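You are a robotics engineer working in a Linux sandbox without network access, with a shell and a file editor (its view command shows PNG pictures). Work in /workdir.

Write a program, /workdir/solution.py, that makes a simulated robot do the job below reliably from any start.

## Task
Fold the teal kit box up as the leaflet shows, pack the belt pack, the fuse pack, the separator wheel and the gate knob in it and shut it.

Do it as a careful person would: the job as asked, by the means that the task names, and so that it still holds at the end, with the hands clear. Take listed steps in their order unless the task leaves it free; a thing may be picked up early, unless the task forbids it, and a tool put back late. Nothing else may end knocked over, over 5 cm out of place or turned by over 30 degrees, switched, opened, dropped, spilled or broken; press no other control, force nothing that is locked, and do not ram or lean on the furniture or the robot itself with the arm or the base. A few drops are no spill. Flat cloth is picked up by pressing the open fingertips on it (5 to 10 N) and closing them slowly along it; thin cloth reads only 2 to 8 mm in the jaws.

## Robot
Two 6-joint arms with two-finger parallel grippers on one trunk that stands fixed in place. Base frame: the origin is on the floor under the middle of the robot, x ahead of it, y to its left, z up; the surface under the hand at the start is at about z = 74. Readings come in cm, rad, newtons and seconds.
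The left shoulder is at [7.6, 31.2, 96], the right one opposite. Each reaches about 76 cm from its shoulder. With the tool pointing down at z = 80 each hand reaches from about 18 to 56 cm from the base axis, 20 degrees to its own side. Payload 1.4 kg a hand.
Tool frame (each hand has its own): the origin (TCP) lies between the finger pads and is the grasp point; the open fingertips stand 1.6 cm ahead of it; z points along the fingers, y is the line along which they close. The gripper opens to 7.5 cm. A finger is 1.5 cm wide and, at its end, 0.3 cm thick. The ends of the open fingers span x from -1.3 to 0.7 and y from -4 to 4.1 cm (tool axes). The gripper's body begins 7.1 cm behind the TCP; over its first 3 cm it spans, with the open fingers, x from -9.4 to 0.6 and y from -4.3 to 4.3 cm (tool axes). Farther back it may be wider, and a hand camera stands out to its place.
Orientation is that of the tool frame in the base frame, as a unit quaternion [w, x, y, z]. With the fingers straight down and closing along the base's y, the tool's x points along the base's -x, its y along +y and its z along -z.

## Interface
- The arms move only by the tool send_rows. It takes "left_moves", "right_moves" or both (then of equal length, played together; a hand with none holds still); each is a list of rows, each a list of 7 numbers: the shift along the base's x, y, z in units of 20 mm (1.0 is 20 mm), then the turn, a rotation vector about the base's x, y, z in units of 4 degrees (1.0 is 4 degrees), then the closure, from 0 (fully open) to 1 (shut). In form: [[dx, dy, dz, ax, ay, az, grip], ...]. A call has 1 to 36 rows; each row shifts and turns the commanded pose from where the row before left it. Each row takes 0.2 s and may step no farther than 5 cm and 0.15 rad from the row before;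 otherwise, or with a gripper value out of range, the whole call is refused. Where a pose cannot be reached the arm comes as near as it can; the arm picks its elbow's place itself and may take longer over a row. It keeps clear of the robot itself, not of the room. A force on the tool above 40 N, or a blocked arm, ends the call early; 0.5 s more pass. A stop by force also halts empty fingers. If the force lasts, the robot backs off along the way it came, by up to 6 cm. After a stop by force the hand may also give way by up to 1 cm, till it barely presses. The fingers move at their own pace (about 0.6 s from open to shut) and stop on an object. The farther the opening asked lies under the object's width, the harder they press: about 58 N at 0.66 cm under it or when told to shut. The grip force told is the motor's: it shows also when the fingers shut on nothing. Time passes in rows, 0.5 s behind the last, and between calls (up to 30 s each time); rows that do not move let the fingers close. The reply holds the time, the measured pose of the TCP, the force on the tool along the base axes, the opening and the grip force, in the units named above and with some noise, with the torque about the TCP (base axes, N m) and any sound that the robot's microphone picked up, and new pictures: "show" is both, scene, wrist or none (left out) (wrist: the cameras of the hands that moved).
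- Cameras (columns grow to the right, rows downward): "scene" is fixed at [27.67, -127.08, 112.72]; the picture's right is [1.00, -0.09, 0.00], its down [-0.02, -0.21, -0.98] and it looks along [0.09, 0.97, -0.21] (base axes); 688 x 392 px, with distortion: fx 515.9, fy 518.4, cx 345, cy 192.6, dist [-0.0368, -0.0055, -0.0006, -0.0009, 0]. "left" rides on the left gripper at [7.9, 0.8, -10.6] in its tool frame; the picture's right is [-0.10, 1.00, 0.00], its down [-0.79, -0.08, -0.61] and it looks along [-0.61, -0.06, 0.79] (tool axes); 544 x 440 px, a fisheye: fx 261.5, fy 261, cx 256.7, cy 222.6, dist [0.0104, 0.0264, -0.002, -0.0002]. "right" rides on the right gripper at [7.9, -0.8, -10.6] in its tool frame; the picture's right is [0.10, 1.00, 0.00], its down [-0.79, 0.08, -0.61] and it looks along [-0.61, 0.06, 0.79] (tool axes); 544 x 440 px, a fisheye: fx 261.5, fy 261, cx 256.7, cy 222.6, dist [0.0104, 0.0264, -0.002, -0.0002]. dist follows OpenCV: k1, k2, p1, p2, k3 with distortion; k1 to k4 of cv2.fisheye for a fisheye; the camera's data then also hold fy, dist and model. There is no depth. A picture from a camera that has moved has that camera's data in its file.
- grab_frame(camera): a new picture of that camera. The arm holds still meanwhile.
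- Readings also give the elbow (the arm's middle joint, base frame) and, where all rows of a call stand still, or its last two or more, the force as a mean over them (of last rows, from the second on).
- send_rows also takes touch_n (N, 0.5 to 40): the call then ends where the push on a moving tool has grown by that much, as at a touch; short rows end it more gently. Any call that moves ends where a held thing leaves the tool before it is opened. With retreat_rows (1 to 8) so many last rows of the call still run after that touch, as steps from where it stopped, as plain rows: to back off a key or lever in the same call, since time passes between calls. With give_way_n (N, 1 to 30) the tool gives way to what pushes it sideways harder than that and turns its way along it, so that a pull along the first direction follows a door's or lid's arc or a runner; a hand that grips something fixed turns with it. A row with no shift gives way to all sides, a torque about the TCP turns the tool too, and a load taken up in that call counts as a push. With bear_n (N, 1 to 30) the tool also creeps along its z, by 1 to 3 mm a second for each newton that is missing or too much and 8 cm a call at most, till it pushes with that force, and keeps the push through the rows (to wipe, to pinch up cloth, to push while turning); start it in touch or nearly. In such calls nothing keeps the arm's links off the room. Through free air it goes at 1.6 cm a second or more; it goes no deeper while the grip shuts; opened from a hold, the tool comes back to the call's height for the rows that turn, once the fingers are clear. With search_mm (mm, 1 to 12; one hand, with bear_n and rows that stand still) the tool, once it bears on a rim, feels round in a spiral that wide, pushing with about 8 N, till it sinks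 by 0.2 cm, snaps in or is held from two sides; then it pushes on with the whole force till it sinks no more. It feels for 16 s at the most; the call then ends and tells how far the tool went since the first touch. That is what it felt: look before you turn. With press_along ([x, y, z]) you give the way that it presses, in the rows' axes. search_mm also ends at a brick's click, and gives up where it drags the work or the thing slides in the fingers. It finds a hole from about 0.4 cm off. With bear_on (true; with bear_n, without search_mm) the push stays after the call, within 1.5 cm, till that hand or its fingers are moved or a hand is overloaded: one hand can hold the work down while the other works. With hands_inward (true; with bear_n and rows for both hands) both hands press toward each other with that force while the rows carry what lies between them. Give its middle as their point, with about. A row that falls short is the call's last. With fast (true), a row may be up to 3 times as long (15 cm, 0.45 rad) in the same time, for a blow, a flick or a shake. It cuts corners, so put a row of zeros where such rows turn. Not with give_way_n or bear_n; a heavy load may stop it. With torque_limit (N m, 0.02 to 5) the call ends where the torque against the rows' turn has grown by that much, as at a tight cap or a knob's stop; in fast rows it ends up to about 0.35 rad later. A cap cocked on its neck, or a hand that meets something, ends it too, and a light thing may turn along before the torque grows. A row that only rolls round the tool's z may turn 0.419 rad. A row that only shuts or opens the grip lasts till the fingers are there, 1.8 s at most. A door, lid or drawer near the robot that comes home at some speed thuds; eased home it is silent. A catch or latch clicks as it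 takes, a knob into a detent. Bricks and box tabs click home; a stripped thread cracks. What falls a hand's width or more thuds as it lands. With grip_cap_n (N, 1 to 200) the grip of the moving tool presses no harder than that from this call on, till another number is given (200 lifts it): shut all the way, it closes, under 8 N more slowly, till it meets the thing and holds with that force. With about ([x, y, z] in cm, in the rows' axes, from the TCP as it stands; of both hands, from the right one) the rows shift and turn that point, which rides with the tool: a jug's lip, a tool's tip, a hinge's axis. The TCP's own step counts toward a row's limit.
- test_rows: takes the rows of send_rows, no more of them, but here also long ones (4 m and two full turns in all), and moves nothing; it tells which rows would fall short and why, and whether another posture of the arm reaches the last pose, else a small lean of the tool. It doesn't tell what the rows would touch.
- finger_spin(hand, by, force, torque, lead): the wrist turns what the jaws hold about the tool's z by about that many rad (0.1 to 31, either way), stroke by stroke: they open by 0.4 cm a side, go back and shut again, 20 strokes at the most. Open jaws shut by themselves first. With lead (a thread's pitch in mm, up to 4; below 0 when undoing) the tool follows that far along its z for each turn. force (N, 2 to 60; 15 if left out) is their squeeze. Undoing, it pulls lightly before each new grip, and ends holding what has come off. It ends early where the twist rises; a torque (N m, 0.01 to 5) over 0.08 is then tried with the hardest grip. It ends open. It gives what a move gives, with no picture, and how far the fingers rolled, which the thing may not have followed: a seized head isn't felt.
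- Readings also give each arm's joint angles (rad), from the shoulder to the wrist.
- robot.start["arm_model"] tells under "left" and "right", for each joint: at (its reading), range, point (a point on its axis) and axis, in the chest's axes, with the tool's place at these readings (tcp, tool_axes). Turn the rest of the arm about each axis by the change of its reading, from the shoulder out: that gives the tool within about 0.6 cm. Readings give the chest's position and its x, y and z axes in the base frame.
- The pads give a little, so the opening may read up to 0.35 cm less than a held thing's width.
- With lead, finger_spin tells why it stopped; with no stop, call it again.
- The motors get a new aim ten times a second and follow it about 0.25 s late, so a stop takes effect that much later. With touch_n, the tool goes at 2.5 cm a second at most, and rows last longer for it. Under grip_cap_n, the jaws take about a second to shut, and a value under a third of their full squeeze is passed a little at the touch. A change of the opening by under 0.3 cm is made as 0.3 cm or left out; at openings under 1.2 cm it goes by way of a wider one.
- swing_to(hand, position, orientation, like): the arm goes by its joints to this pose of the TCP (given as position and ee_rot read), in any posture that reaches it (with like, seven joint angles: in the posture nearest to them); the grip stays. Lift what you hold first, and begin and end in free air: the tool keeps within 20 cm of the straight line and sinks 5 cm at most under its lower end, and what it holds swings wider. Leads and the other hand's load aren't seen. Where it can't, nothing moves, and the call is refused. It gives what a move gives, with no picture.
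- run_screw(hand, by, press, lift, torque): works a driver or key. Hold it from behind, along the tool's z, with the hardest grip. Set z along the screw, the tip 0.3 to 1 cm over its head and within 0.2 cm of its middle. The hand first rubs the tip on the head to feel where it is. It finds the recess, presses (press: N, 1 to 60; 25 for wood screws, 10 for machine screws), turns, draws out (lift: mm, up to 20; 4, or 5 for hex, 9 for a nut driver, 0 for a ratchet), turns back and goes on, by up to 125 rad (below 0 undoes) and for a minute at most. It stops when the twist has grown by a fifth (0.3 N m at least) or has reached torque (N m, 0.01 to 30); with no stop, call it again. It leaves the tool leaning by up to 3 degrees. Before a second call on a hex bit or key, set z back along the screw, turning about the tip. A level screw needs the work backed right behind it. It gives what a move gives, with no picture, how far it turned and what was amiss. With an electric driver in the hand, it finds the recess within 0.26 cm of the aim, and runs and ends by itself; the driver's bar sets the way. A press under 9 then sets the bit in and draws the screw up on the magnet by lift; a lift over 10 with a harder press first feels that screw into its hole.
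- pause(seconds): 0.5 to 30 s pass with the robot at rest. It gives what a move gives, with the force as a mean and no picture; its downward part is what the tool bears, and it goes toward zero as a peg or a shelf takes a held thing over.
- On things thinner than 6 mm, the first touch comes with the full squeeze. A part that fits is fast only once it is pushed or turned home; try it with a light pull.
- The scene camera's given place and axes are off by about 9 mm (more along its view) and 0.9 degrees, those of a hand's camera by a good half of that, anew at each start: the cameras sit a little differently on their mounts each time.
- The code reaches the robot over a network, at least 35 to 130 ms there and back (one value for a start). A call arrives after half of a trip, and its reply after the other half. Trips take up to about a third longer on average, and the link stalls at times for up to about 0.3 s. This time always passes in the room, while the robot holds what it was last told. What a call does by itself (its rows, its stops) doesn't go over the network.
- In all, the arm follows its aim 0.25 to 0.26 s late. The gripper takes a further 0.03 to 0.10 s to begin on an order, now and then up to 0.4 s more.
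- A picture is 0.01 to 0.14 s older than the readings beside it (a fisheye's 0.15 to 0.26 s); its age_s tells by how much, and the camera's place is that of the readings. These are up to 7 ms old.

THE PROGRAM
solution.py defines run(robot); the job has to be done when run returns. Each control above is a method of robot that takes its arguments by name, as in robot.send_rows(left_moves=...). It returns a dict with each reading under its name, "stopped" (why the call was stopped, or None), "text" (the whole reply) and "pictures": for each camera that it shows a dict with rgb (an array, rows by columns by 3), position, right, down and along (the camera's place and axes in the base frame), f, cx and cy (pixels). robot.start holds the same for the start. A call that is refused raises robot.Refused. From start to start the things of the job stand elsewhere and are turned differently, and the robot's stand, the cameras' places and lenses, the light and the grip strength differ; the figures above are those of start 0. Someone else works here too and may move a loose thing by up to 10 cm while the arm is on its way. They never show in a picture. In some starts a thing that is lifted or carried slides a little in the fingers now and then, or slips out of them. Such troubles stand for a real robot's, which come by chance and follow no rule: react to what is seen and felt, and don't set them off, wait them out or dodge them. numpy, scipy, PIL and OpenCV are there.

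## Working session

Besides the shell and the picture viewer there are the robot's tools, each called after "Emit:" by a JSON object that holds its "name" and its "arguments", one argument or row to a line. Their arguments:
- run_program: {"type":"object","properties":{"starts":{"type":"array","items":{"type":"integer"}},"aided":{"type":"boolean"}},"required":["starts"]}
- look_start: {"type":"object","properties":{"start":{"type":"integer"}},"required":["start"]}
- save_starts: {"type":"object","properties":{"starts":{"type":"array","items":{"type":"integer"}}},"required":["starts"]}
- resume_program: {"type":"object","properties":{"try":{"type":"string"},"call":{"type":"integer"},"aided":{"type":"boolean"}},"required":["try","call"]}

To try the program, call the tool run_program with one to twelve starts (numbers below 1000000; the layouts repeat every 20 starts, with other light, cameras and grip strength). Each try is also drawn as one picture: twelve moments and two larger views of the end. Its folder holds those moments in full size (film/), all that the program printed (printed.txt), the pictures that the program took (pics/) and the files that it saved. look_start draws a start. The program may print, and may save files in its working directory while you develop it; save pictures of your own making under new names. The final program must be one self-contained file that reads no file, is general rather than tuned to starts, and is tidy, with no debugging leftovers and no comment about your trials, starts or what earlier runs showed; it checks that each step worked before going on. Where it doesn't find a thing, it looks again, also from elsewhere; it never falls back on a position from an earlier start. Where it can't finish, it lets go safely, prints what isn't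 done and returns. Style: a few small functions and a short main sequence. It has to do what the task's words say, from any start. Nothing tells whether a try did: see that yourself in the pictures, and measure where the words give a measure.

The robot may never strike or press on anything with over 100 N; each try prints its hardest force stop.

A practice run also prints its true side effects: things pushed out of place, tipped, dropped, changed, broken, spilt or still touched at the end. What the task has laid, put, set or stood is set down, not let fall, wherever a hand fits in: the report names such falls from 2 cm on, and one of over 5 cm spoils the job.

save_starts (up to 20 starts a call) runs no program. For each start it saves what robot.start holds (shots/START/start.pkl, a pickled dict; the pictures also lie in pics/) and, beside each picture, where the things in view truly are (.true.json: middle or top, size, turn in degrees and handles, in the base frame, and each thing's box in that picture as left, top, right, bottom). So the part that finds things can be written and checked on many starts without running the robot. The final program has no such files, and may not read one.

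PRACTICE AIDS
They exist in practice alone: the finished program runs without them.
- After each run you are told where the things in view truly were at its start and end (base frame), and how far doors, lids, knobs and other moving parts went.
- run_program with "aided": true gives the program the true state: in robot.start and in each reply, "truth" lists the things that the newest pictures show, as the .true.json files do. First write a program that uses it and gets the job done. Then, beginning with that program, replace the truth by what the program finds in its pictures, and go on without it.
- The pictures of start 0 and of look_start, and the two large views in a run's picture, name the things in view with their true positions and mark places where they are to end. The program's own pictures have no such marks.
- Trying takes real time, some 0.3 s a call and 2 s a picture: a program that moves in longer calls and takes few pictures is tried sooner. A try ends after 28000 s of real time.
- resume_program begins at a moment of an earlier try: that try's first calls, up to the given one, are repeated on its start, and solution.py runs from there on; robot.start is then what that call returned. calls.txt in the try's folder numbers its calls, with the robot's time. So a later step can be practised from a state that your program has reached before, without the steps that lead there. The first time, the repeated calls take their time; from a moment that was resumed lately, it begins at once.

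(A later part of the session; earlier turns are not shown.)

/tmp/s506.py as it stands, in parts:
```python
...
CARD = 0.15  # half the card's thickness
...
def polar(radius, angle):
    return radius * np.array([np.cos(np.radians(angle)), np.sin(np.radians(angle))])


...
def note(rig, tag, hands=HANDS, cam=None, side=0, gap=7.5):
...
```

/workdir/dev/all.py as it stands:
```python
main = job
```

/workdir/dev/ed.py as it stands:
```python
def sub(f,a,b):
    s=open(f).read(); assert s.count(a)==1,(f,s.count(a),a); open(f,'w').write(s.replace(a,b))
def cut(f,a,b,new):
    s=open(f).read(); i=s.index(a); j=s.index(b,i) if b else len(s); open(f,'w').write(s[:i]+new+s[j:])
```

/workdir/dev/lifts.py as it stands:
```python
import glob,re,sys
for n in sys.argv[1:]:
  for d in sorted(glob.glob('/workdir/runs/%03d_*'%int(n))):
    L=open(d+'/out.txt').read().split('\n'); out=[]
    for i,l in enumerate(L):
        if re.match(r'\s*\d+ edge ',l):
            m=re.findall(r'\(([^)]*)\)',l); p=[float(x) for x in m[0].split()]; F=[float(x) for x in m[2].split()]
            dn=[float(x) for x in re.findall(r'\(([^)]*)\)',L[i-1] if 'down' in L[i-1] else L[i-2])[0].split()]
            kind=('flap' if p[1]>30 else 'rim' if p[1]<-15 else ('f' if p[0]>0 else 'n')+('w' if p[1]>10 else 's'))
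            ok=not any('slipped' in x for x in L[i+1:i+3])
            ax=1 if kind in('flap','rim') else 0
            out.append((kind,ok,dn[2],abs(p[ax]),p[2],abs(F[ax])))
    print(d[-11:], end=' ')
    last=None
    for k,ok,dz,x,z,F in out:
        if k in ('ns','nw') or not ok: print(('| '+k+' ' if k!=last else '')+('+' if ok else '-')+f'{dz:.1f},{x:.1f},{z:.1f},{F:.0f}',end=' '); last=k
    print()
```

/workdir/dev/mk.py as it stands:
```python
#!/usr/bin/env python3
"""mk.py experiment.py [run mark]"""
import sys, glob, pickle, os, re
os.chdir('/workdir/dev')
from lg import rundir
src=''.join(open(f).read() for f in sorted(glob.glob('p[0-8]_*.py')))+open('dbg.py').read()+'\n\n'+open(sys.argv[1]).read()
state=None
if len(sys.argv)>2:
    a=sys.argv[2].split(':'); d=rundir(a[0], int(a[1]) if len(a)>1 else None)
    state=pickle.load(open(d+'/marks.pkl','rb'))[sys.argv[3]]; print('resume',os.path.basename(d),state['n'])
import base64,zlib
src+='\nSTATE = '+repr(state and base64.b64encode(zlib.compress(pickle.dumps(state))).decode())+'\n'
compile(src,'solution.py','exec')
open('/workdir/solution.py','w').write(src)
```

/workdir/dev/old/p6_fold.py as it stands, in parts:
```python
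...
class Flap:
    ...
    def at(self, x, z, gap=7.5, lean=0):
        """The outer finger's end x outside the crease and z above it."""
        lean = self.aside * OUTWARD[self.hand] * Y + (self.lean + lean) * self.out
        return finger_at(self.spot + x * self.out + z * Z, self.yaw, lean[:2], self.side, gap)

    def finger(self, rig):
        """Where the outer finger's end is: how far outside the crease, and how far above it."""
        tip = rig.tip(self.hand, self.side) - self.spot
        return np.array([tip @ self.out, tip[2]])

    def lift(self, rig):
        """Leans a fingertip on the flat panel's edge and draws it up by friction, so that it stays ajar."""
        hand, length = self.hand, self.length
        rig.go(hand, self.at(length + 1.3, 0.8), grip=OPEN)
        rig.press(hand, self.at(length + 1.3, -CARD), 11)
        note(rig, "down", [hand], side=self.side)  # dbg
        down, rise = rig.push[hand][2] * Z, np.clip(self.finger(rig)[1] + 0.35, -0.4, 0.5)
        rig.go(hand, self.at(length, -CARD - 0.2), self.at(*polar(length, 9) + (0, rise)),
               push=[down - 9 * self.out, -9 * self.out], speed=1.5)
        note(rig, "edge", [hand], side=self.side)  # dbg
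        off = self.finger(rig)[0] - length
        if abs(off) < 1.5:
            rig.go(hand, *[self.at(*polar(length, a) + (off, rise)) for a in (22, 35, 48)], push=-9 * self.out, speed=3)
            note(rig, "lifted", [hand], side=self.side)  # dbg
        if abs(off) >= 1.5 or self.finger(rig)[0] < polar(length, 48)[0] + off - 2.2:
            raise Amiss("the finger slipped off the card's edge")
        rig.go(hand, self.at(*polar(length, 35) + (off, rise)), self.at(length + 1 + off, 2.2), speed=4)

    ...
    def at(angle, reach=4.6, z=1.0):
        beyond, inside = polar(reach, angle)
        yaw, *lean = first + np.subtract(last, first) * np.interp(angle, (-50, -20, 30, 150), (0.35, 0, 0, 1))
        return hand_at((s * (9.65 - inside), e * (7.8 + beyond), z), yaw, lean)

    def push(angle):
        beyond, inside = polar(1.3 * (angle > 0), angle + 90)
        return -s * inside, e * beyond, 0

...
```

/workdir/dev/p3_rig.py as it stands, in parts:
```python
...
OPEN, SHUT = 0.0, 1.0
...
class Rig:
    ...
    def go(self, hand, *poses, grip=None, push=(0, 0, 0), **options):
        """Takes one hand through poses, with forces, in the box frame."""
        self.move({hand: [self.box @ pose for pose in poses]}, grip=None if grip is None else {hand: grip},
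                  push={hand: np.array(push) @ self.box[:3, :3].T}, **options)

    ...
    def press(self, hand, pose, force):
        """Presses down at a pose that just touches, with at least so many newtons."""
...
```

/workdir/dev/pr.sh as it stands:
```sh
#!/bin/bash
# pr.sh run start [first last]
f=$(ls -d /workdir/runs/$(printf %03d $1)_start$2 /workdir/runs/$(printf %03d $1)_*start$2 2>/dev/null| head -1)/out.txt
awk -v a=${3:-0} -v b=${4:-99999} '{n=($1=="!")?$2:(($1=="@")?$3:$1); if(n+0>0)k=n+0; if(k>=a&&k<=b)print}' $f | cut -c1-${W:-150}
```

```bash
cd /workdir/dev; python3 - <<'E'
from ed import *
cut('p6_fold.py','        rig.go(hand, self.at(length + 1.3, 0.8), grip=OPEN)','        note(rig, "edge"','''        rig.go(hand, self.at(length + 1, 0.8), grip=OPEN)
        rig.press(hand, self.at(length + 1, -CARD), 11)
        note(rig, "down", [hand], side=self.side)  # dbg
        rise = np.clip(self.finger(rig)[1] + 0.35, -0.4, 0.5)

        def edge(angle, off=0):  # the finger has to slant like a ramp, or the edge creeps off its end
            return self.at(*polar(length, angle) + (off, rise if angle else -CARD - 0.2), lean=11 - self.lean)

        for up in rig.push[hand][2] + 1.5 * np.arange(10):  # eases off till the finger slides along the bench to the edge
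            rig.go(hand, self.at(length, -CARD - 0.2), push=up * Z - 7 * self.out, speed=3)
            if self.finger(rig)[0] < length:
                break
        note(rig, f"slid {up:.0f}", [hand], side=self.side)  # dbg
        rig.go(hand, edge(0), push=(up - 6) * Z - 7 * self.out, speed=1.5)
        rig.go(hand, edge(9), push=-9 * self.out, speed=1.5)
''')
E
sed -n 122,150p p6_fold.py; ./mk.py all.py; sed -i "s/L\[i-1\] if 'down' in L\[i-1\] else L\[i-2\]/L[i-1]/" lifts.py
```

```text
        """Where the outer finger's end is: how far outside the crease, and how far above it."""
        tip = rig.tip(self.hand, self.side) - self.spot
        return np.array([tip @ self.out, tip[2]])

    def lift(self, rig):
        """Leans a fingertip on the flat panel's edge and draws it up by friction, so that it stays ajar."""
        hand, length = self.hand, self.length
        rig.go(hand, self.at(length + 1, 0.8), grip=OPEN)
        rig.press(hand, self.at(length + 1, -CARD), 11)
        note(rig, "down", [hand], side=self.side)  # dbg
        rise = np.clip(self.finger(rig)[1] + 0.35, -0.4, 0.5)

        def edge(angle, off=0):  # the finger has to slant like a ramp, or the edge creeps off its end
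            return self.at(*polar(length, angle) + (off, rise if angle else -CARD - 0.2), lean=11 - self.lean)

        for up in rig.push[hand][2] + 1.5 * np.arange(10):  # eases off till the finger slides along the bench to the edge
            rig.go(hand, self.at(length, -CARD - 0.2), push=up * Z - 7 * self.out, speed=3)
            if self.finger(rig)[0] < length:
                break
        note(rig, f"slid {up:.0f}", [hand], side=self.side)  # dbg
        rig.go(hand, edge(0), push=(up - 6) * Z - 7 * self.out, speed=1.5)
        rig.go(hand, edge(9), push=-9 * self.out, speed=1.5)
        note(rig, "edge", [hand], side=self.side)  # dbg
        off = self.finger(rig)[0] - length
        if abs(off) < 1.5:
            rig.go(hand, *[edge(angle, off) for angle in (22, 35, 48)], push=-9 * self.out, speed=3)
            note(rig, "lifted", [hand], side=self.side)  # dbg
        if abs(off) >= 1.5 or self.finger(rig)[0] < polar(length, 48)[0] + off - 2.2:
            raise Amiss("the finger slipped off the card's edge")
```

Emit:
{"name": "run_program", "arguments": {
  "starts": [41,46,47,49,55,36,37,38],
  "aided": true
}}

```text
start 41: the program ran to its end; ended at 1154 s after 634 calls; force stops 0; side effects: kit belts is still touched; picture: runs/072_start41/film.png
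truly, at the start (base frame, cm): teal kit box middle [36.7, 0.5, 74.1], turned 12.0 degrees; belt pack middle [51.7, 30.5, 74.9], turned 69.0 degrees; teal kit box inside top [36.7, 0.7, 74.3], turned 12.0 degrees; fuse pack middle [39.8, 43.1, 74.8], turned 15.0 degrees; separator wheel middle [57.7, -29.0, 74.9], turned 6.0 degrees; gate knob middle [45.0, -29.5, 75.0], turned -50.0 degrees; teal kit box back wall middle [34.5, 11.2, 74.1], turned to -0.0 degrees (shut 90.0, open 0.0); teal kit box left front ear middle [26.8, -12.6, 74.1], turned to -0.0 degrees (shut 90.0, open 0.0); teal kit box front wall middle [38.9, -10.2, 74.1], turned to -0.0 degrees (shut 90.0, open 0.0); teal kit box wall top middle [39.6, -13.2, 74.1], turned to -0.0 degrees (shut 90.0, open 0.0); teal kit box left back ear middle [22.4, 8.5, 74.1], turned to 0.0 degrees (shut 90.0, open 0.0); teal kit box inner wall middle [40.2, -16.2, 74.1], turned to -0.0 degrees (shut 90.0, open 0.0); teal kit box lid middle [32.4, 21.4, 74.1], turned to 0.0 degrees (shut 90.0, open 0.0); teal kit box left lid wing middle [21.3, 19.4, 74.1], turned to 0.0 degrees (shut 90.0, open 0.0); teal kit box left side middle [24.6, -2.0, 74.1], turned to 0.0 degrees (shut 90.0, open 0.0); teal kit box right back ear middle [46.7, 13.5, 74.1], turned to 0.0 degrees (shut 90.0, open 0.0)
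truly, at the end (base frame, cm): teal kit box middle [37.1, -17.9, 74.1], turned -16.0 degrees; belt pack middle [36.9, -29.2, 85.4], turned 51.0 degrees; fuse pack middle [39.8, 43.1, 74.8], turned 15.0 degrees; separator wheel middle [49.9, -42.5, 74.9], turned -32.0 degrees; gate knob middle [45.1, -36.2, 75.0], turned -60.0 degrees; teal kit box wall top middle [35.0, -25.4, 79.7], turned to 88.8 degrees (shut 90.0, open 0.0); teal kit box front wall middle [34.9, -25.7, 76.9], turned to 89.5 degrees (shut 90.0, open 0.0); teal kit box inner wall middle [35.1, -25.1, 77.0], turned to 90.4 degrees (shut 90.0, open 0.0); teal kit box right side middle [46.4, -20.5, 76.9], turned to 90.8 degrees (shut 90.0, open 0.0); teal kit box left side middle [27.8, -15.2, 76.9], turned to 89.2 degrees (shut 90.0, open 0.0); teal kit box right back ear middle [45.7, -12.0, 76.9], turned to 87.1 degrees (shut 90.0, open 0.0); teal kit box left back ear middle [32.8, -8.4, 76.9], turned to 87.9 degrees (shut 90.0, open 0.0); teal kit box back wall middle [40.0, -7.8, 75.7], turned to 34.6 degrees (shut 90.0, open 0.0); teal kit box right lid wing middle [50.2, -4.4, 84.6], turned to 98.5 degrees (shut 90.0, open 0.0); teal kit box lid flap middle [43.2, 3.6, 90.9], turned to 58.1 degrees (shut 90.0, open 0.0); teal kit box lid middle [42.0, -0.7, 83.0], turned to 13.4 degrees (shut 90.0, open 0.0)
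truly, parts that move: teal kit box back wall turns from 90 (shut) to 0 (open) degrees: -0 at the start, -0.1 to 90.5 on the way, 34.6 at the end; teal kit box left front ear turns from 90 (shut) to 0 (open) degrees: -0 at the start, -16 to 172 on the way, 89.6 at the end; teal kit box front wall turns from 90 (shut) to 0 (open) degrees: -0 at the start, -0.1 to 90.5 on the way, 89.5 at the end; teal kit box wall top turns from 90 (shut) to 0 (open) degrees: -0 at the start, -0.3 to 96.7 on the way, 88.8 at the end; teal kit box left back ear turns from 90 (shut) to 0 (open) degrees: 0 at the start, -15.9 to 170.2 on the way, 87.9 at the end; teal kit box inner wall turns from 90 (shut) to 0 (open) degrees: -0 at the start, -0 to 109.3 on the way, 90.4 at the end; teal kit box lid turns from 90 (shut) to 0 (open) degrees: 0 at the start, -1.2 to 33.7 on the way, 13.4 at the end; teal kit box left lid wing turns from 90 (shut) to 0 (open) degrees: 0 at the start, 0 to 157.7 on the way, 93.7 at the end
Again: a move was stopped.
Again: the box is not as expected.
FAILED ['run:1650', 'job:1520', 'pack:1006', 'set_down:958', 'carry:948', 'move:564', 'rows:542'] Failed("a place is out of the right arm's reach")

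start 46: the program ran to its end; ended at 1258 s after 744 calls; force stops 0; side effects: none; picture: runs/072_start46/film.png
truly, at the start (base frame, cm): teal kit box middle [44.1, -11.1, 74.1], turned -16.0 degrees; belt pack middle [49.7, 37.3, 74.9], turned 18.0 degrees; teal kit box inside top [44.1, -10.9, 74.3], turned -16.0 degrees; fuse pack middle [29.3, 30.2, 74.8], turned 83.0 degrees; separator wheel middle [40.9, -40.5, 74.9], turned 130.0 degrees; gate knob middle [61.0, -35.8, 75.0], turned 84.0 degrees; teal kit box left back ear middle [35.1, 2.7, 74.1], turned to 0.0 degrees (shut 90.0, open 0.0); teal kit box left lid wing middle [39.2, 12.9, 74.1], turned to 0.0 degrees (shut 90.0, open 0.0); teal kit box left front ear middle [29.2, -18.0, 74.1], turned to -0.0 degrees (shut 90.0, open 0.0); teal kit box left side middle [32.1, -7.6, 74.1], turned to 0.0 degrees (shut 90.0, open 0.0); teal kit box back wall middle [47.1, -0.6, 74.1], turned to -0.0 degrees (shut 90.0, open 0.0); teal kit box lid middle [50.0, 9.4, 74.1], turned to 0.0 degrees (shut 90.0, open 0.0); teal kit box front wall middle [41.1, -21.6, 74.1], turned to -0.0 degrees (shut 90.0, open 0.0); teal kit box wall top middle [40.2, -24.5, 74.1], turned to -0.0 degrees (shut 90.0, open 0.0); teal kit box inner wall middle [39.4, -27.5, 74.1], turned to -0.0 degrees (shut 90.0, open 0.0); teal kit box lid flap middle [52.7, 19.0, 74.1], turned to 0.0 degrees (shut 90.0, open 0.0)
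truly, at the end (base frame, cm): teal kit box middle [37.3, -3.6, 74.1], turned 1.0 degrees; teal kit box wall top middle [37.5, -11.5, 79.7], turned to 88.1 degrees (shut 90.0, open 0.0); teal kit box front wall middle [37.5, -11.8, 76.9], turned to 89.5 degrees (shut 90.0, open 0.0); teal kit box left front ear middle [30.7, -11.6, 76.9], turned to 89.6 degrees (shut 90.0, open 0.0); teal kit box inner wall middle [37.4, -11.1, 77.0], turned to 91.1 degrees (shut 90.0, open 0.0); teal kit box lid flap middle [37.4, -10.6, 77.2], turned to 86.9 degrees (shut 90.0, open 0.0); teal kit box back wall middle [37.2, 4.7, 76.9], turned to 87.8 degrees (shut 90.0, open 0.0); teal kit box lid middle [37.3, -2.9, 79.6], turned to 92.9 degrees (shut 90.0, open 0.0); teal kit box left back ear middle [30.5, 4.1, 76.9], turned to 89.6 degrees (shut 90.0, open 0.0); teal kit box left side middle [27.7, -3.8, 76.9], turned to 89.4 degrees (shut 90.0, open 0.0); teal kit box left lid wing middle [28.3, -3.4, 77.4], turned to 94.7 degrees (shut 90.0, open 0.0); teal kit box right side middle [47.0, -3.5, 76.9], turned to 90.4 degrees (shut 90.0, open 0.0)
truly, parts that move: teal kit box left back ear turns from 90 (shut) to 0 (open) degrees: 0 at the start, -19.8 to 172 on the way, 89.6 at the end; teal kit box left lid wing turns from 90 (shut) to 0 (open) degrees: 0 at the start, 0 to 160.7 on the way, 94.7 at the end; teal kit box left front ear turns from 90 (shut) to 0 (open) degrees: -0 at the start, -19.9 to 172 on the way, 89.6 at the end; teal kit box left side turns from 90 (shut) to 0 (open) degrees: 0 at the start, 0 to 143.4 on the way, 89.4 at the end; teal kit box back wall turns from 90 (shut) to 0 (open) degrees: -0 at the start, -0.1 to 90.5 on the way, 87.8 at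 the end; teal kit box lid turns from 90 (shut) to 0 (open) degrees: 0 at the start, -0.8 to 92.9 on the way, 92.9 at the end; teal kit box front wall turns from 90 (shut) to 0 (open) degrees: -0 at the start, -0.1 to 90.5 on the way, 89.5 at the end; teal kit box wall top turns from 90 (shut) to 0 (open) degrees: -0 at the start, -0.4 to 97.6 on the way, 88.1 at the end
DONE

start 47: the program ran to its end; ended at 1609 s after 920 calls; force stops 0; side effects: none; picture: runs/072_start47/film.png
truly, at the start (base frame, cm): teal kit box middle [33.8, -2.8, 74.1], turned 13.0 degrees; belt pack middle [61.7, 39.8, 74.9], turned -46.0 degrees; teal kit box inside top [33.7, -2.6, 74.3], turned 13.0 degrees; fuse pack middle [41.7, 32.3, 74.8], turned -117.0 degrees; separator wheel middle [29.7, -37.4, 74.9], turned 55.0 degrees; gate knob middle [45.6, -39.8, 75.0], turned 88.0 degrees; teal kit box back wall middle [31.3, 7.9, 74.1], turned to -0.0 degrees (shut 90.0, open 0.0); teal kit box lid middle [29.0, 18.0, 74.1], turned to 0.0 degrees (shut 90.0, open 0.0); teal kit box right back ear middle [43.4, 10.5, 74.1], turned to 0.0 degrees (shut 90.0, open 0.0); teal kit box right lid wing middle [39.9, 20.9, 74.1], turned to 0.0 degrees (shut 90.0, open 0.0); teal kit box left back ear middle [19.3, 4.9, 74.1], turned to 0.0 degrees (shut 90.0, open 0.0); teal kit box left front ear middle [24.1, -16.0, 74.1], turned to -0.0 degrees (shut 90.0, open 0.0); teal kit box front wall middle [36.2, -13.4, 74.1], turned to -0.0 degrees (shut 90.0, open 0.0); teal kit box left lid wing middle [17.9, 15.8, 74.1], turned to 0.0 degrees (shut 90.0, open 0.0); teal kit box wall top middle [36.9, -16.4, 74.1], turned to -0.0 degrees (shut 90.0, open 0.0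); teal kit box inner wall middle [37.6, -19.4, 74.1], turned to -0.0 degrees (shut 90.0, open 0.0)
truly, at the end (base frame, cm): teal kit box wall top middle [38.2, -11.6, 79.7], turned to 89.0 degrees (shut 90.0, open 0.0); teal kit box front wall middle [38.2, -11.9, 76.9], turned to 89.5 degrees (shut 90.0, open 0.0); teal kit box left front ear middle [31.5, -11.6, 76.9], turned to 89.6 degrees (shut 90.0, open 0.0); teal kit box inner wall middle [38.2, -11.2, 77.0], turned to 90.2 degrees (shut 90.0, open 0.0); teal kit box lid flap middle [38.2, -10.8, 77.3], turned to 87.4 degrees (shut 90.0, open 0.0); teal kit box back wall middle [38.1, 4.5, 76.9], turned to 87.7 degrees (shut 90.0, open 0.0); teal kit box lid middle [38.1, -3.0, 79.6], turned to 92.4 degrees (shut 90.0, open 0.0); teal kit box left back ear middle [31.3, 4.1, 76.9], turned to 89.5 degrees (shut 90.0, open 0.0); teal kit box left side middle [28.5, -3.8, 76.9], turned to 89.3 degrees (shut 90.0, open 0.0); teal kit box left lid wing middle [29.1, -3.4, 77.5], turned to 93.3 degrees (shut 90.0, open 0.0); teal kit box right side middle [47.8, -3.7, 76.9], turned to 89.6 degrees (shut 90.0, open 0.0)
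truly, parts that move: teal kit box back wall turns from 90 (shut) to 0 (open) degrees: -0 at the start, -0.1 to 90.5 on the way, 87.7 at the end; teal kit box lid turns from 90 (shut) to 0 (open) degrees: 0 at the start, -0.6 to 92.4 on the way, 92.4 at the end; teal kit box right back ear turns from 90 (shut) to 0 (open) degrees: 0 at the start, -42.2 to 172 on the way, 89.4 at the end; teal kit box right lid wing turns from 90 (shut) to 0 (open) degrees: 0 at the start, 0 to 164.8 on the way, 98.1 at the end; teal kit box left back ear turns from 90 (shut) to 0 (open) degrees: 0 at the start, -17.1 to 172 on the way, 89.5 at the end; teal kit box left front ear turns from 90 (shut) to 0 (open) degrees: -0 at the start, -17.2 to 172 on the way, 89.6 at the end; teal kit box front wall turns from 90 (shut) to 0 (open) degrees: -0 at the start, -0.2 to 90.5 on the way, 89.5 at the end; teal kit box left lid wing turns from 90 (shut) to 0 (open) degrees: 0 at the start, 0 to 157.8 on the way, 93.3 at the end
DONE

start 49: the program ran to its end; ended at 551 s after 339 calls; force stops 0; side effects: none; picture: runs/072_start49/film.png
truly, at the start (base frame, cm): teal kit box middle [38.0, -16.5, 74.1], turned -13.0 degrees; belt pack middle [48.9, 34.6, 74.9], turned 18.0 degrees; teal kit box inside top [38.0, -16.3, 74.3], turned -13.0 degrees; fuse pack middle [53.9, 21.5, 74.8], turned -39.0 degrees; separator wheel middle [52.8, -37.4, 74.9], turned 161.0 degrees; gate knob middle [45.6, -39.3, 75.0], turned 97.0 degrees; teal kit box left side middle [25.9, -13.7, 74.1], turned to 0.0 degrees (shut 90.0, open 0.0); teal kit box left front ear middle [23.5, -24.2, 74.1], turned to -0.0 degrees (shut 90.0, open 0.0); teal kit box left back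 ear middle [28.3, -3.2, 74.1], turned to 0.0 degrees (shut 90.0, open 0.0); teal kit box front wall middle [35.5, -27.2, 74.1], turned to -0.0 degrees (shut 90.0, open 0.0); teal kit box wall top middle [34.9, -30.2, 74.1], turned to -0.0 degrees (shut 90.0, open 0.0); teal kit box back wall middle [40.4, -5.8, 74.1], turned to -0.0 degrees (shut 90.0, open 0.0); teal kit box inner wall middle [34.2, -33.1, 74.1], turned to -0.0 degrees (shut 90.0, open 0.0); teal kit box right side middle [50.1, -19.3, 74.1], turned to 0.0 degrees (shut 90.0, open 0.0); teal kit box right front ear middle [47.7, -29.8, 74.1], turned to -0.0 degrees (shut 90.0, open 0.0); teal kit box left lid wing middle [31.8, 7.2, 74.1], turned to 0.0 degrees (shut 90.0, open 0.0)
truly, at the end (base frame, cm): teal kit box middle [41.1, -11.8, 74.2], turned -1.0 degrees; teal kit box inside top [41.1, -11.6, 74.3], turned -1.0 degrees; fuse pack middle [38.3, 35.4, 74.8], turned -25.0 degrees; separator wheel middle [47.5, -48.4, 74.9], turned 132.0 degrees; gate knob middle [45.6, -39.3, 75.0], turned 97.0 degrees; teal kit box inner wall middle [40.6, -28.8, 74.2], turned to 0.1 degrees (shut 90.0, open 0.0); teal kit box wall top middle [40.7, -25.8, 74.2], turned to -0.1 degrees (shut 90.0, open 0.0); teal kit box front wall middle [40.8, -22.7, 74.2], turned to 0.1 degrees (shut 90.0, open 0.0); teal kit box left front ear middle [28.4, -22.2, 74.2], turned to 0.0 degrees (shut 90.0, open 0.0); teal kit box lid flap middle [41.8, 19.5, 74.2], turned to 0.1 degrees (shut 90.0, open 0.0); teal kit box right front ear middle [52.1, -22.2, 77.0], turned to -38.4 degrees (shut 90.0, open 0.0); teal kit box left side middle [28.6, -11.5, 74.2], turned to 0.0 degrees (shut 90.0, open 0.0); teal kit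 box left lid wing middle [30.3, 10.2, 74.2], turned to 0.2 degrees (shut 90.0, open 0.0); teal kit box lid middle [41.6, 9.5, 74.1], turned to 0.0 degrees (shut 90.0, open 0.0); teal kit box right side middle [50.5, -12.0, 76.9], turned to 93.3 degrees (shut 90.0, open 0.0); teal kit box right lid wing middle [52.9, 9.6, 74.2], turned to 0.2 degrees (shut 90.0, open 0.0)
truly, parts that move: teal kit box left side turns from 90 (shut) to 0 (open) degrees: 0 at the start, 0 to 6.2 on the way, 0 at the end; teal kit box left front ear turns from 90 (shut) to 0 (open) degrees: -0 at the start, -0 to -0 on the way, 0 at the end; teal kit box left back ear turns from 90 (shut) to 0 (open) degrees: 0 at the start, 0 to 0.1 on the way, 0.1 at the end; teal kit box front wall turns from 90 (shut) to 0 (open) degrees: -0 at the start, -0.1 to 0.1 on the way, 0.1 at the end; teal kit box wall top turns from 90 (shut) to 0 (open) degrees: -0 at the start, -0.3 to -0 on the way, -0.1 at the end; teal kit box back wall turns from 90 (shut) to 0 (open) degrees: -0 at the start, -0.1 to 0.1 on the way, -0 at the end; teal kit box inner wall turns from 90 (shut) to 0 (open) degrees: -0 at the start, -0 to 0.4 on the way, 0.1 at the end; teal kit box right side turns from 90 (shut) to 0 (open) degrees: 0 at the start, 0 to 158.6 on the way, 93.3 at the end
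Again: there is nothing under the fingers.
Again: the separator wheel has been moved.
Again: the finger slipped off the card's edge.
Again: the finger slipped off the card's edge.
Again: the finger slipped off the card's edge.
Again: the finger slipped off the card's edge.
Again: the finger slipped off the card's edge.
Again: the finger slipped off the card's edge.
FAILED ['run:1650', 'job:1518', 'fold_up:1502', 'fold:1374', 'repeat:1032'] Failed('the near side does not stay folded')

start 55: the program ran to its end; ended at 1253 s after 739 calls; force stops 0; side effects: none; picture: runs/072_start55/film.png
truly, at the start (base frame, cm): teal kit box middle [39.1, -5.3, 74.1], turned 9.0 degrees; belt pack middle [62.1, 26.2, 74.9], turned 84.0 degrees; teal kit box inside top [39.1, -5.2, 74.3], turned 9.0 degrees; fuse pack middle [62.2, 13.4, 74.8], turned -69.0 degrees; separator wheel middle [47.6, -34.2, 74.9], turned -48.0 degrees; gate knob middle [38.2, -47.0, 75.0], turned 85.0 degrees; teal kit box lid flap middle [34.4, 25.6, 74.1], turned to 0.0 degrees (shut 90.0, open 0.0); teal kit box lid middle [35.9, 15.7, 74.1], turned to 0.0 degrees (shut 90.0, open 0.0); teal kit box left lid wing middle [24.7, 14.4, 74.1], turned to 0.0 degrees (shut 90.0, open 0.0); teal kit box right lid wing middle [47.1, 17.8, 74.1], turned to 0.0 degrees (shut 90.0, open 0.0); teal kit box inner wall middle [41.7, -22.2, 74.1], turned to -0.0 degrees (shut 90.0, open 0.0); teal kit box left front ear middle [28.5, -17.9, 74.1], turned to -0.0 degrees (shut 90.0, open 0.0)
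truly, at the end (base frame, cm): teal kit box wall top middle [38.0, -12.1, 79.7], turned to 89.4 degrees (shut 90.0, open 0.0); teal kit box front wall middle [38.0, -12.5, 76.9], turned to 89.5 degrees (shut 90.0, open 0.0); teal kit box inner wall middle [38.0, -11.7, 76.9], turned to 89.9 degrees (shut 90.0, open 0.0); teal kit box lid flap middle [38.0, -11.3, 77.3], turned to 87.3 degrees (shut 90.0, open 0.0); teal kit box back wall middle [37.8, 4.0, 76.9], turned to 87.8 degrees (shut 90.0, open 0.0); teal kit box lid middle [37.9, -3.6, 79.6], turned to 92.5 degrees (shut 90.0, open 0.0); teal kit box left back ear middle [31.2, 3.5, 76.8], turned to 89.5 degrees (shut 90.0, open 0.0); teal kit box left lid wing middle [28.9, -4.0, 77.5], turned to 96.2 degrees (shut 90.0, open 0.0); teal kit box left side middle [28.3, -4.4, 76.9], turned to 91.2 degrees (shut 90.0, open 0.0); teal kit box right side middle [47.6, -4.2, 76.9], turned to 89.9 degrees (shut 90.0, open 0.0); leaflet middle [70.7, -13.6, 87.3], turned -84.0 degrees
truly, parts that move: teal kit box lid flap turns from 90 (shut) to 0 (open) degrees: 0 at the start, 0 to 108.2 on the way, 87.3 at the end; teal kit box lid turns from 90 (shut) to 0 (open) degrees: 0 at the start, -0.6 to 92.5 on the way, 92.5 at the end; teal kit box left lid wing turns from 90 (shut) to 0 (open) degrees: 0 at the start, 0 to 162.1 on the way, 96.2 at the end; teal kit box right lid wing turns from 90 (shut) to 0 (open) degrees: 0 at the start, 0 to 166.7 on the way, 99.2 at the end; teal kit box inner wall turns from 90 (shut) to 0 (open) degrees: -0 at the start, -0 to 110.2 on the way, 89.9 at the end; teal kit box left front ear turns from 90 (shut) to 0 (open) degrees: -0 at the start, -68.7 to 172 on the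 way, 89.6 at the end; teal kit box wall top turns from 90 (shut) to 0 (open) degrees: -0 at the start, -0.4 to 97.3 on the way, 89.4 at the end; teal kit box front wall turns from 90 (shut) to 0 (open) degrees: -0 at the start, -0.1 to 90.5 on the way, 89.5 at the end
DONE

start 36: the program ran to its end; ended at 1401 s after 807 calls; force stops 0; side effects: none; picture: runs/072_start36/film.png
truly, at the start (base frame, cm): teal kit box middle [41.7, -8.7, 74.1], turned -18.0 degrees; belt pack middle [38.4, 37.9, 74.9], turned 15.0 degrees; teal kit box inside top [41.8, -8.5, 74.3], turned -18.0 degrees; fuse pack middle [57.1, 29.4, 74.8], turned -69.0 degrees; separator wheel middle [40.5, -38.4, 74.9], turned -151.0 degrees; gate knob middle [58.2, -43.9, 75.0], turned 20.0 degrees; teal kit box left front ear middle [26.6, -15.1, 74.1], turned to -0.0 degrees (shut 90.0, open 0.0); teal kit box front wall middle [38.4, -19.1, 74.1], turned to -0.0 degrees (shut 90.0, open 0.0); teal kit box left side middle [29.9, -4.8, 74.1], turned to 0.0 degrees (shut 90.0, open 0.0); teal kit box wall top middle [37.4, -22.0, 74.1], turned to -0.0 degrees (shut 90.0, open 0.0); teal kit box inner wall middle [36.5, -24.9, 74.1], turned to -0.0 degrees (shut 90.0, open 0.0); teal kit box left back ear middle [33.3, 5.4, 74.1], turned to 0.0 degrees (shut 90.0, open 0.0); teal kit box right front ear middle [50.2, -22.7, 74.1], turned to -0.0 degrees (shut 90.0, open 0.0); teal kit box back wall middle [45.1, 1.7, 74.1], turned to -0.0 degrees (shut 90.0, open 0.0); teal kit box right side middle [53.6, -12.5, 74.1], turned to 0.0 degrees (shut 90.0, open 0.0); teal kit box right back ear middle [56.8, -2.2, 74.1], turned to 0.0 degrees (shut 90.0, open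 0.0)
truly, at the end (base frame, cm): teal kit box wall top middle [37.6, -11.1, 79.7], turned to 88.6 degrees (shut 90.0, open 0.0); teal kit box front wall middle [37.6, -11.4, 76.9], turned to 89.5 degrees (shut 90.0, open 0.0); teal kit box inner wall middle [37.6, -10.7, 77.0], turned to 90.7 degrees (shut 90.0, open 0.0); teal kit box lid flap middle [37.6, -10.3, 77.3], turned to 87.5 degrees (shut 90.0, open 0.0); teal kit box back wall middle [37.4, 5.0, 76.9], turned to 87.7 degrees (shut 90.0, open 0.0); teal kit box left back ear middle [30.8, 4.5, 76.8], turned to 89.5 degrees (shut 90.0, open 0.0); teal kit box lid middle [37.5, -2.5, 79.6], turned to 92.3 degrees (shut 90.0, open 0.0); teal kit box left lid wing middle [28.6, -3.0, 77.5], turned to 98.4 degrees (shut 90.0, open 0.0); teal kit box left side middle [27.9, -3.3, 76.9], turned to 91.1 degrees (shut 90.0, open 0.0); teal kit box right side middle [47.2, -3.1, 76.9], turned to 89.3 degrees (shut 90.0, open 0.0)
truly, parts that move: teal kit box left front ear turns from 90 (shut) to 0 (open) degrees: -0 at the start, -67.4 to 172 on the way, 89.6 at the end; teal kit box front wall turns from 90 (shut) to 0 (open) degrees: -0 at the start, -0.1 to 90.5 on the way, 89.5 at the end; teal kit box left side turns from 90 (shut) to 0 (open) degrees: 0 at the start, 0 to 157.6 on the way, 91.1 at the end; teal kit box wall top turns from 90 (shut) to 0 (open) degrees: -0 at the start, -0.3 to 97.4 on the way, 88.6 at the end; teal kit box inner wall turns from 90 (shut) to 0 (open) degrees: -0 at the start, -0 to 111 on the way, 90.7 at the end; teal kit box left back ear turns from 90 (shut) to 0 (open) degrees: 0 at the start, -67.3 to 172 on the way, 89.5 at the end; teal kit box right front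 ear turns from 90 (shut) to 0 (open) degrees: -0 at the start, -29.8 to 172 on the way, 89.6 at the end; teal kit box back wall turns from 90 (shut) to 0 (open) degrees: -0 at the start, -0.1 to 90.5 on the way, 87.7 at the end
Again: the box is not as expected.
Again: the belt pack is not in the fingers.
Again: the belt pack has been moved.
DONE

start 37: the program ran to its end; ended at 1410 s after 803 calls; force stops 0; side effects: none; picture: runs/072_start37/film.png
truly, at the start (base frame, cm): teal kit box middle [35.7, -16.3, 74.1], turned 5.0 degrees; belt pack middle [42.7, 33.4, 74.9], turned 20.0 degrees; teal kit box inside top [35.7, -16.1, 74.3], turned 5.0 degrees; fuse pack middle [66.4, 20.5, 74.8], turned 78.0 degrees; separator wheel middle [39.2, -44.7, 74.9], turned -132.0 degrees; gate knob middle [46.7, -42.4, 75.0], turned 64.0 degrees; teal kit box left front ear middle [24.3, -28.1, 74.1], turned to -0.0 degrees (shut 90.0, open 0.0); teal kit box inner wall middle [37.1, -33.3, 74.1], turned to -0.0 degrees (shut 90.0, open 0.0); teal kit box lid flap middle [33.1, 14.8, 74.1], turned to 0.0 degrees (shut 90.0, open 0.0); teal kit box wall top middle [36.9, -30.3, 74.1], turned to -0.0 degrees (shut 90.0, open 0.0); teal kit box front wall middle [36.6, -27.2, 74.1], turned to -0.0 degrees (shut 90.0, open 0.0); teal kit box left side middle [23.3, -17.3, 74.1], turned to 0.0 degrees (shut 90.0, open 0.0); teal kit box lid middle [33.9, 4.9, 74.1], turned to 0.0 degrees (shut 90.0, open 0.0); teal kit box left lid wing middle [22.6, 4.3, 74.1], turned to 0.0 degrees (shut 90.0, open 0.0); teal kit box right lid wing middle [45.2, 6.2, 74.1], turned to 0.0 degrees (shut 90.0, open 0.0); teal kit box right front ear middle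 [49.0, -26.0, 74.1], turned to -0.0 degrees (shut 90.0, open 0.0)
truly, at the end (base frame, cm): teal kit box wall top middle [38.7, -12.5, 79.7], turned to 89.2 degrees (shut 90.0, open 0.0); teal kit box front wall middle [38.7, -12.8, 76.9], turned to 89.5 degrees (shut 90.0, open 0.0); teal kit box inner wall middle [38.7, -12.1, 77.0], turned to 90.1 degrees (shut 90.0, open 0.0); teal kit box lid flap middle [38.7, -11.7, 77.2], turned to 87.2 degrees (shut 90.0, open 0.0); teal kit box lid middle [38.6, -4.0, 79.6], turned to 92.6 degrees (shut 90.0, open 0.0); teal kit box left side middle [29.0, -4.8, 76.9], turned to 91.2 degrees (shut 90.0, open 0.0); teal kit box left lid wing middle [29.5, -4.4, 77.5], turned to 93.8 degrees (shut 90.0, open 0.0); teal kit box back wall middle [38.5, 3.6, 76.9], turned to 87.8 degrees (shut 90.0, open 0.0); teal kit box left back ear middle [31.8, 3.1, 76.8], turned to 89.5 degrees (shut 90.0, open 0.0); teal kit box right side middle [48.3, -4.5, 76.9], turned to 89.3 degrees (shut 90.0, open 0.0); leaflet middle [66.6, -18.9, 87.3], turned -89.0 degrees
truly, parts that move: teal kit box left front ear turns from 90 (shut) to 0 (open) degrees: -0 at the start, -69.4 to 172 on the way, 89.6 at the end; teal kit box inner wall turns from 90 (shut) to 0 (open) degrees: -0 at the start, -0 to 111.5 on the way, 90.1 at the end; teal kit box lid flap turns from 90 (shut) to 0 (open) degrees: 0 at the start, 0 to 107.8 on the way, 87.2 at the end; teal kit box wall top turns from 90 (shut) to 0 (open) degrees: -0 at the start, -0.3 to 97.4 on the way, 89.2 at the end; teal kit box front wall turns from 90 (shut) to 0 (open) degrees: -0 at the start, -0.1 to 90.5 on the way, 89.5 at the end; teal kit box left side turns from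 90 (shut) to 0 (open) degrees: 0 at the start, 0 to 158.2 on the way, 91.2 at the end; teal kit box lid turns from 90 (shut) to 0 (open) degrees: 0 at the start, -0.4 to 92.6 on the way, 92.6 at the end; teal kit box left lid wing turns from 90 (shut) to 0 (open) degrees: 0 at the start, 0 to 158.1 on the way, 93.8 at the end
Again: the separator wheel is not in the fingers.
Again: the separator wheel has been moved.
DONE

start 38: the program ran to its end; ended at 480 s after 295 calls; force stops 0; side effects: none; picture: runs/072_start38/film.png
truly, at the start (base frame, cm): teal kit box middle [33.5, -0.5, 74.1], turned -16.0 degrees; belt pack middle [52.2, 43.9, 74.9], turned 70.0 degrees; teal kit box inside top [33.6, -0.4, 74.3], turned -16.0 degrees; fuse pack middle [32.3, 43.9, 74.8], turned -49.0 degrees; separator wheel middle [44.5, -38.2, 74.9], turned 119.0 degrees; gate knob middle [47.8, -25.9, 75.0], turned 160.0 degrees; teal kit box left lid wing middle [28.5, 23.4, 74.1], turned to 0.0 degrees (shut 90.0, open 0.0); teal kit box lid middle [39.3, 20.0, 74.1], turned to 0.0 degrees (shut 90.0, open 0.0); teal kit box lid flap middle [42.0, 29.6, 74.1], turned to 0.0 degrees (shut 90.0, open 0.0); teal kit box back wall middle [36.5, 10.0, 74.1], turned to -0.0 degrees (shut 90.0, open 0.0); teal kit box left back ear middle [24.5, 13.2, 74.1], turned to 0.0 degrees (shut 90.0, open 0.0); teal kit box front wall middle [30.5, -11.0, 74.1], turned to -0.0 degrees (shut 90.0, open 0.0); teal kit box wall top middle [29.7, -14.0, 74.1], turned to -0.0 degrees (shut 90.0, open 0.0); teal kit box inner wall middle [28.9, -16.9, 74.1], turned to -0.0 degrees (shut 90.0, open 0.0); teal kit box right front ear middle [42.5, -14.2, 74.1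], turned to -0.0 degrees (shut 90.0, open 0.0); teal kit box right lid wing middle [50.3, 17.3, 74.1], turned to 0.0 degrees (shut 90.0, open 0.0)
truly, at the end (base frame, cm): teal kit box middle [42.2, -11.8, 74.1], turned -2.0 degrees; teal kit box inside top [42.2, -11.7, 74.3], turned -2.0 degrees; fuse pack middle [36.9, 44.1, 74.8], turned -49.0 degrees; separator wheel middle [44.5, -38.2, 74.9], turned 119.0 degrees; gate knob middle [37.5, -37.6, 75.0], turned 142.0 degrees; teal kit box inner wall middle [41.7, -28.9, 74.2], turned to 0.1 degrees (shut 90.0, open 0.0); teal kit box wall top middle [41.8, -25.9, 74.2], turned to -0.0 degrees (shut 90.0, open 0.0); teal kit box front wall middle [41.9, -22.8, 74.2], turned to 0.1 degrees (shut 90.0, open 0.0); teal kit box left front ear middle [29.5, -22.2, 74.2], turned to 0.0 degrees (shut 90.0, open 0.0); teal kit box lid flap middle [43.2, 19.4, 74.2], turned to 0.1 degrees (shut 90.0, open 0.0); teal kit box right front ear middle [52.8, -22.7, 76.9], turned to -24.3 degrees (shut 90.0, open 0.0); teal kit box left lid wing middle [31.6, 10.2, 74.2], turned to 0.2 degrees (shut 90.0, open 0.0); teal kit box left side middle [29.8, -11.5, 74.2], turned to 1.7 degrees (shut 90.0, open 0.0); teal kit box lid middle [42.9, 9.5, 74.1], turned to 0.0 degrees (shut 90.0, open 0.0); teal kit box right side middle [51.9, -12.1, 76.9], turned to 89.4 degrees (shut 90.0, open 0.0); teal kit box right lid wing middle [54.2, 9.5, 74.2], turned to 0.2 degrees (shut 90.0, open 0.0)
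truly, parts that move: teal kit box left lid wing turns from 90 (shut) to 0 (open) degrees: 0 at the start, 0 to 0.2 on the way, 0.2 at the end; teal kit box lid turns from 90 (shut) to 0 (open) degrees: 0 at the start, -0.1 to 0.1 on the way, 0 at the end; teal kit box lid flap turns from 90 (shut) to 0 (open) degrees: 0 at the start, 0 to 0.2 on the way, 0.1 at the end; teal kit box back wall turns from 90 (shut) to 0 (open) degrees: -0 at the start, -0.1 to 0.1 on the way, -0 at the end; teal kit box left back ear turns from 90 (shut) to 0 (open) degrees: 0 at the start, 0 to 0.1 on the way, 0.1 at the end; teal kit box front wall turns from 90 (shut) to 0 (open) degrees: -0 at the start, -0 to 0.1 on the way, 0.1 at the end; teal kit box wall top turns from 90 (shut) to 0 (open) degrees: -0 at the start, -0.2 to -0 on the way, -0 at the end; teal kit box inner wall turns from 90 (shut) to 0 (open) degrees: -0 at the start, -0 to 0.2 on the way, 0.1 at the end
Again: the finger slipped off the card's edge.
Again: the finger slipped off the card's edge.
Again: the finger slipped off the card's edge.
Again: the finger slipped off the card's edge.
Again: the finger slipped off the card's edge.
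Again: the finger slipped off the card's edge.
FAILED ['run:1650', 'job:1518', 'fold_up:1502', 'fold:1374', 'repeat:1032'] Failed('the near side does not stay folded')
```

```bash
cd /workdir/dev; python3 lifts.py 72; for s in 49 38; do echo == $s; W=130 ./pr.sh 72 $s | grep -E "down  |slid|edge|lifted|Again|@ " | grep -v survey | head -22; done; echo; W=170 ./pr.sh 72 41 | tail -22
```

```text
072_start36 | ns +0.1,14.7,0.7,9 | nw +0.0,13.3,0.6,10 
072_start37 | ns +0.0,14.7,0.7,7 | nw +-0.2,13.4,0.5,5 
072_start38 | ns --0.1,14.6,0.7,7 --0.1,14.6,0.7,6 --0.1,14.6,0.8,5 --0.1,14.7,0.7,8 -0.0,14.6,0.7,8 -0.0,14.6,0.8,9 
072_start41 | ns +0.0,14.6,0.7,6 | nw +0.0,13.4,0.5,7 
072_start46 | ns +0.1,14.7,0.9,5 | nw +0.0,13.2,0.5,9 
072_start47 | ns +0.1,14.6,0.9,9 | nw +0.0,13.5,0.5,9 
072_start49 | ns -0.0,14.7,0.8,9 -0.1,14.8,0.8,6 -0.1,14.7,0.8,9 -0.1,14.7,0.8,8 -0.0,14.8,0.8,5 -0.0,14.7,0.8,8 
072_start55 | ns +0.0,14.6,0.8,9 | nw +0.0,13.3,0.6,5 
== 49
edge 17.0 leaflet 63.0 far 37.0 near 42.0 {'fuse': array([ 54.93,  21.39, 140.19]), 'belt': array([49.94, 34.56, 18.43]), 'sepa': 
Again: there is nothing under the fingers.
Again: the separator wheel has been moved.
103 down       r (16.2 -0.9 0) off (0.1 0.1 0.3) F (-6 -2 13)
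108 slid -0    r (15 -0.8 0) off (-0.2 0.2 0.4) F (10 0 5)
110 edge       r (14.9 -0.9 0.9) off (-0.2 0.1 -0.3) F (15 3 -4)
111 lifted     r (12.5 -0.9 4.6) off (-0.6 0.1 0.3) F (13 1 5)
@ far_side 137
166 down       l (-16.4 1.6 -0.1) off (-0.3 0.6 0.3) F (0 1 13)
169 slid -1    l (-15 1.5 0) off (0.2 0.5 0.4) F (-10 5 12)
171 edge       l (-14.7 1.4 0.8) off (0.4 0.4 -0.4) F (-9 1 -5)
172 lifted     l (-8.4 -0.1 5.2) off (4.4 -1.1 0.8) F (-2 0 -3)
Again: the finger slipped off the card's edge.
@ near_side 178
190 down       l (-16.5 1.7 -0.1) off (-0.4 0.7 0.2) F (-1 3 15)
194 slid 0     l (-15 1.4 0.1) off (0.2 0.4 0.4) F (-11 10 8)
196 edge       l (-14.8 1.4 0.8) off (0.3 0.4 -0.3) F (-6 -3 -4)
197 lifted     l (-8.2 0 5.2) off (4.7 -1 0.9) F (0 -1 -3)
Again: the finger slipped off the card's edge.
@ near_side_ 203
215 down       l (-16.4 1.7 -0.1) off (-0.3 0.7 0.2) F (-3 6 15)
219 slid 0     l (-15 1.5 0.1) off (0.2 0.5 0.4) F (-9 4 7)
== 38
edge 16.0 leaflet 59.0 far 37.0 near 42.0 {'fuse': array([ 31.5 ,  44.25, 135.  ]), 'gate': array([ 47.75, -25.45,  68.2 ]), 'belt
 86 down       r (16.2 -1.1 -0.1) off (0 -0.1 0.3) F (-1 0 11)
 91 slid -0    r (14.9 -1 0) off (-0.2 0 0.3) F (6 0 6)
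 93 edge       r (14.8 -1.1 1) off (-0.3 -0.1 -0.2) F (8 0 -3)
 94 lifted     r (12.5 -1.1 4.6) off (-0.5 -0.1 0.2) F (12 1 5)
@ far_side 119
149 down       l (-16.6 1.8 -0.1) off (-0.5 0.8 0.2) F (-2 5 12)
152 slid -1    l (-15 1.7 -0.1) off (0.1 0.7 0.3) F (-7 6 10)
154 edge       l (-14.6 1.7 0.7) off (0.5 0.7 -0.3) F (-7 -1 -5)
155 lifted     l (-8.4 0 5.3) off (4.4 -1 1) F (0 -1 -4)
Again: the finger slipped off the card's edge.
@ near_side 161
172 down       l (-16.6 1.8 -0.1) off (-0.5 0.8 0.2) F (-2 5 11)
174 slid -3    l (-14.9 1.7 -0.1) off (0.2 0.7 0.3) F (-7 2 10)
176 edge       l (-14.6 1.6 0.7) off (0.5 0.6 -0.4) F (-6 -2 -4)
177 lifted     l (-8.3 -0.1 5.1) off (4.5 -1.1 0.8) F (1 -1 -3)
Again: the finger slipped off the card's edge.
@ near_side_ 183
194 down       l (-16.7 1.7 -0.1) off (-0.6 0.7 0.2) F (3 0 14)
196 slid -3    l (-14.9 1.7 -0.1) off (0.2 0.7 0.3) F (-9 8 12)
198 edge       l (-14.6 1.6 0.8) off (0.5 0.6 -0.3) F (-5 -5 -3)
199 lifted     l (-8.2 -0.1 5.3) off (4.6 -1.1 0.9) F (1 0 -3)

559 seen     t 981 box (37.7 -4.4 0.2) true (37.7 -3.9 1) | ba -0/21 fl 49/48 | 265/272 167/171 274/320
@ back_wall 560
568 pushed     l (-0.6 4 11.8) off (-0.6 -0.1 0.3) F (-6 4 0) | ba=90 li=33 fl=49 (37.7 -3.8 1 0)
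576 seen     t 1031 box (37.8 -4.6 0.1) true (37.8 -3.9 1) | ba 90/43 li 15/15 | 170/181 171/171 266/265
@ back_wall_ 577
580 things fuse d0.9 (40.4 42.7 15) (0.6 -0.4) belt d0.6 (52.2 37.4 77) (0.7 -0.5)
583 grasp 4.35 l (14.5 41.4 0.1) off (0 -0.2 0.3) F (-2 0 2)
   ! 589 ['stopped in row 6 (left hand): the held thing left the tool; the commanded pose is now the measured one']
Again: a move was stopped.
592 resync     l (-1.7 34.8 10.9) off (-0.1 0.1 0) F (-4 0 1)
594 resync     r (-2.1 -25.4 10.7) off (-0.1 -0.1 -0.1) F (-1 1 -1)
597 seen     t 1078 box (37.7 -4.6 0.2) true (37.8 -3.9 1) |  | 132/151 169/165 258/257
601 things fuse d0.9 (40.4 42.7 14) (0.6 -0.4)
605 things fuse d0.8 (40.2 42.6 14) (0.4 -0.5)
609 things belt d1.2 (41.0 -1.6 180) (0.1 -0.4) sepa d0.6 (49.1 -43.5 0) (-0.8 -1) gate d0.5 (44.5 -37.2 90) (-0.6 -1)
613 things
617 things fuse d0.8 (40.2 42.5 14) (0.4 -0.6)
621 things belt d0.7 (40.2 -17.0 162) (-0.2 -0.6) sepa d0.6 (49.1 -43.5 180) (-0.8 -1) gate d0.5 (44.2 -37.1 90) (-0.9 -0.9)
625 things belt d0.5 (40.5 -17.2 161) (0.1 -0.8)
628 grasp 4.35 r (2.1 -12.5 0.2) off (-0.2 0.1 0.3) F (4 2 6)
Again: the box is not as expected.
FAILED ['run:1650', 'job:1520', 'pack:1006', 'set_down:958', 'carry:948', 'move:564', 'rows:542'] Failed("a place is out of the right arm's reach")
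```

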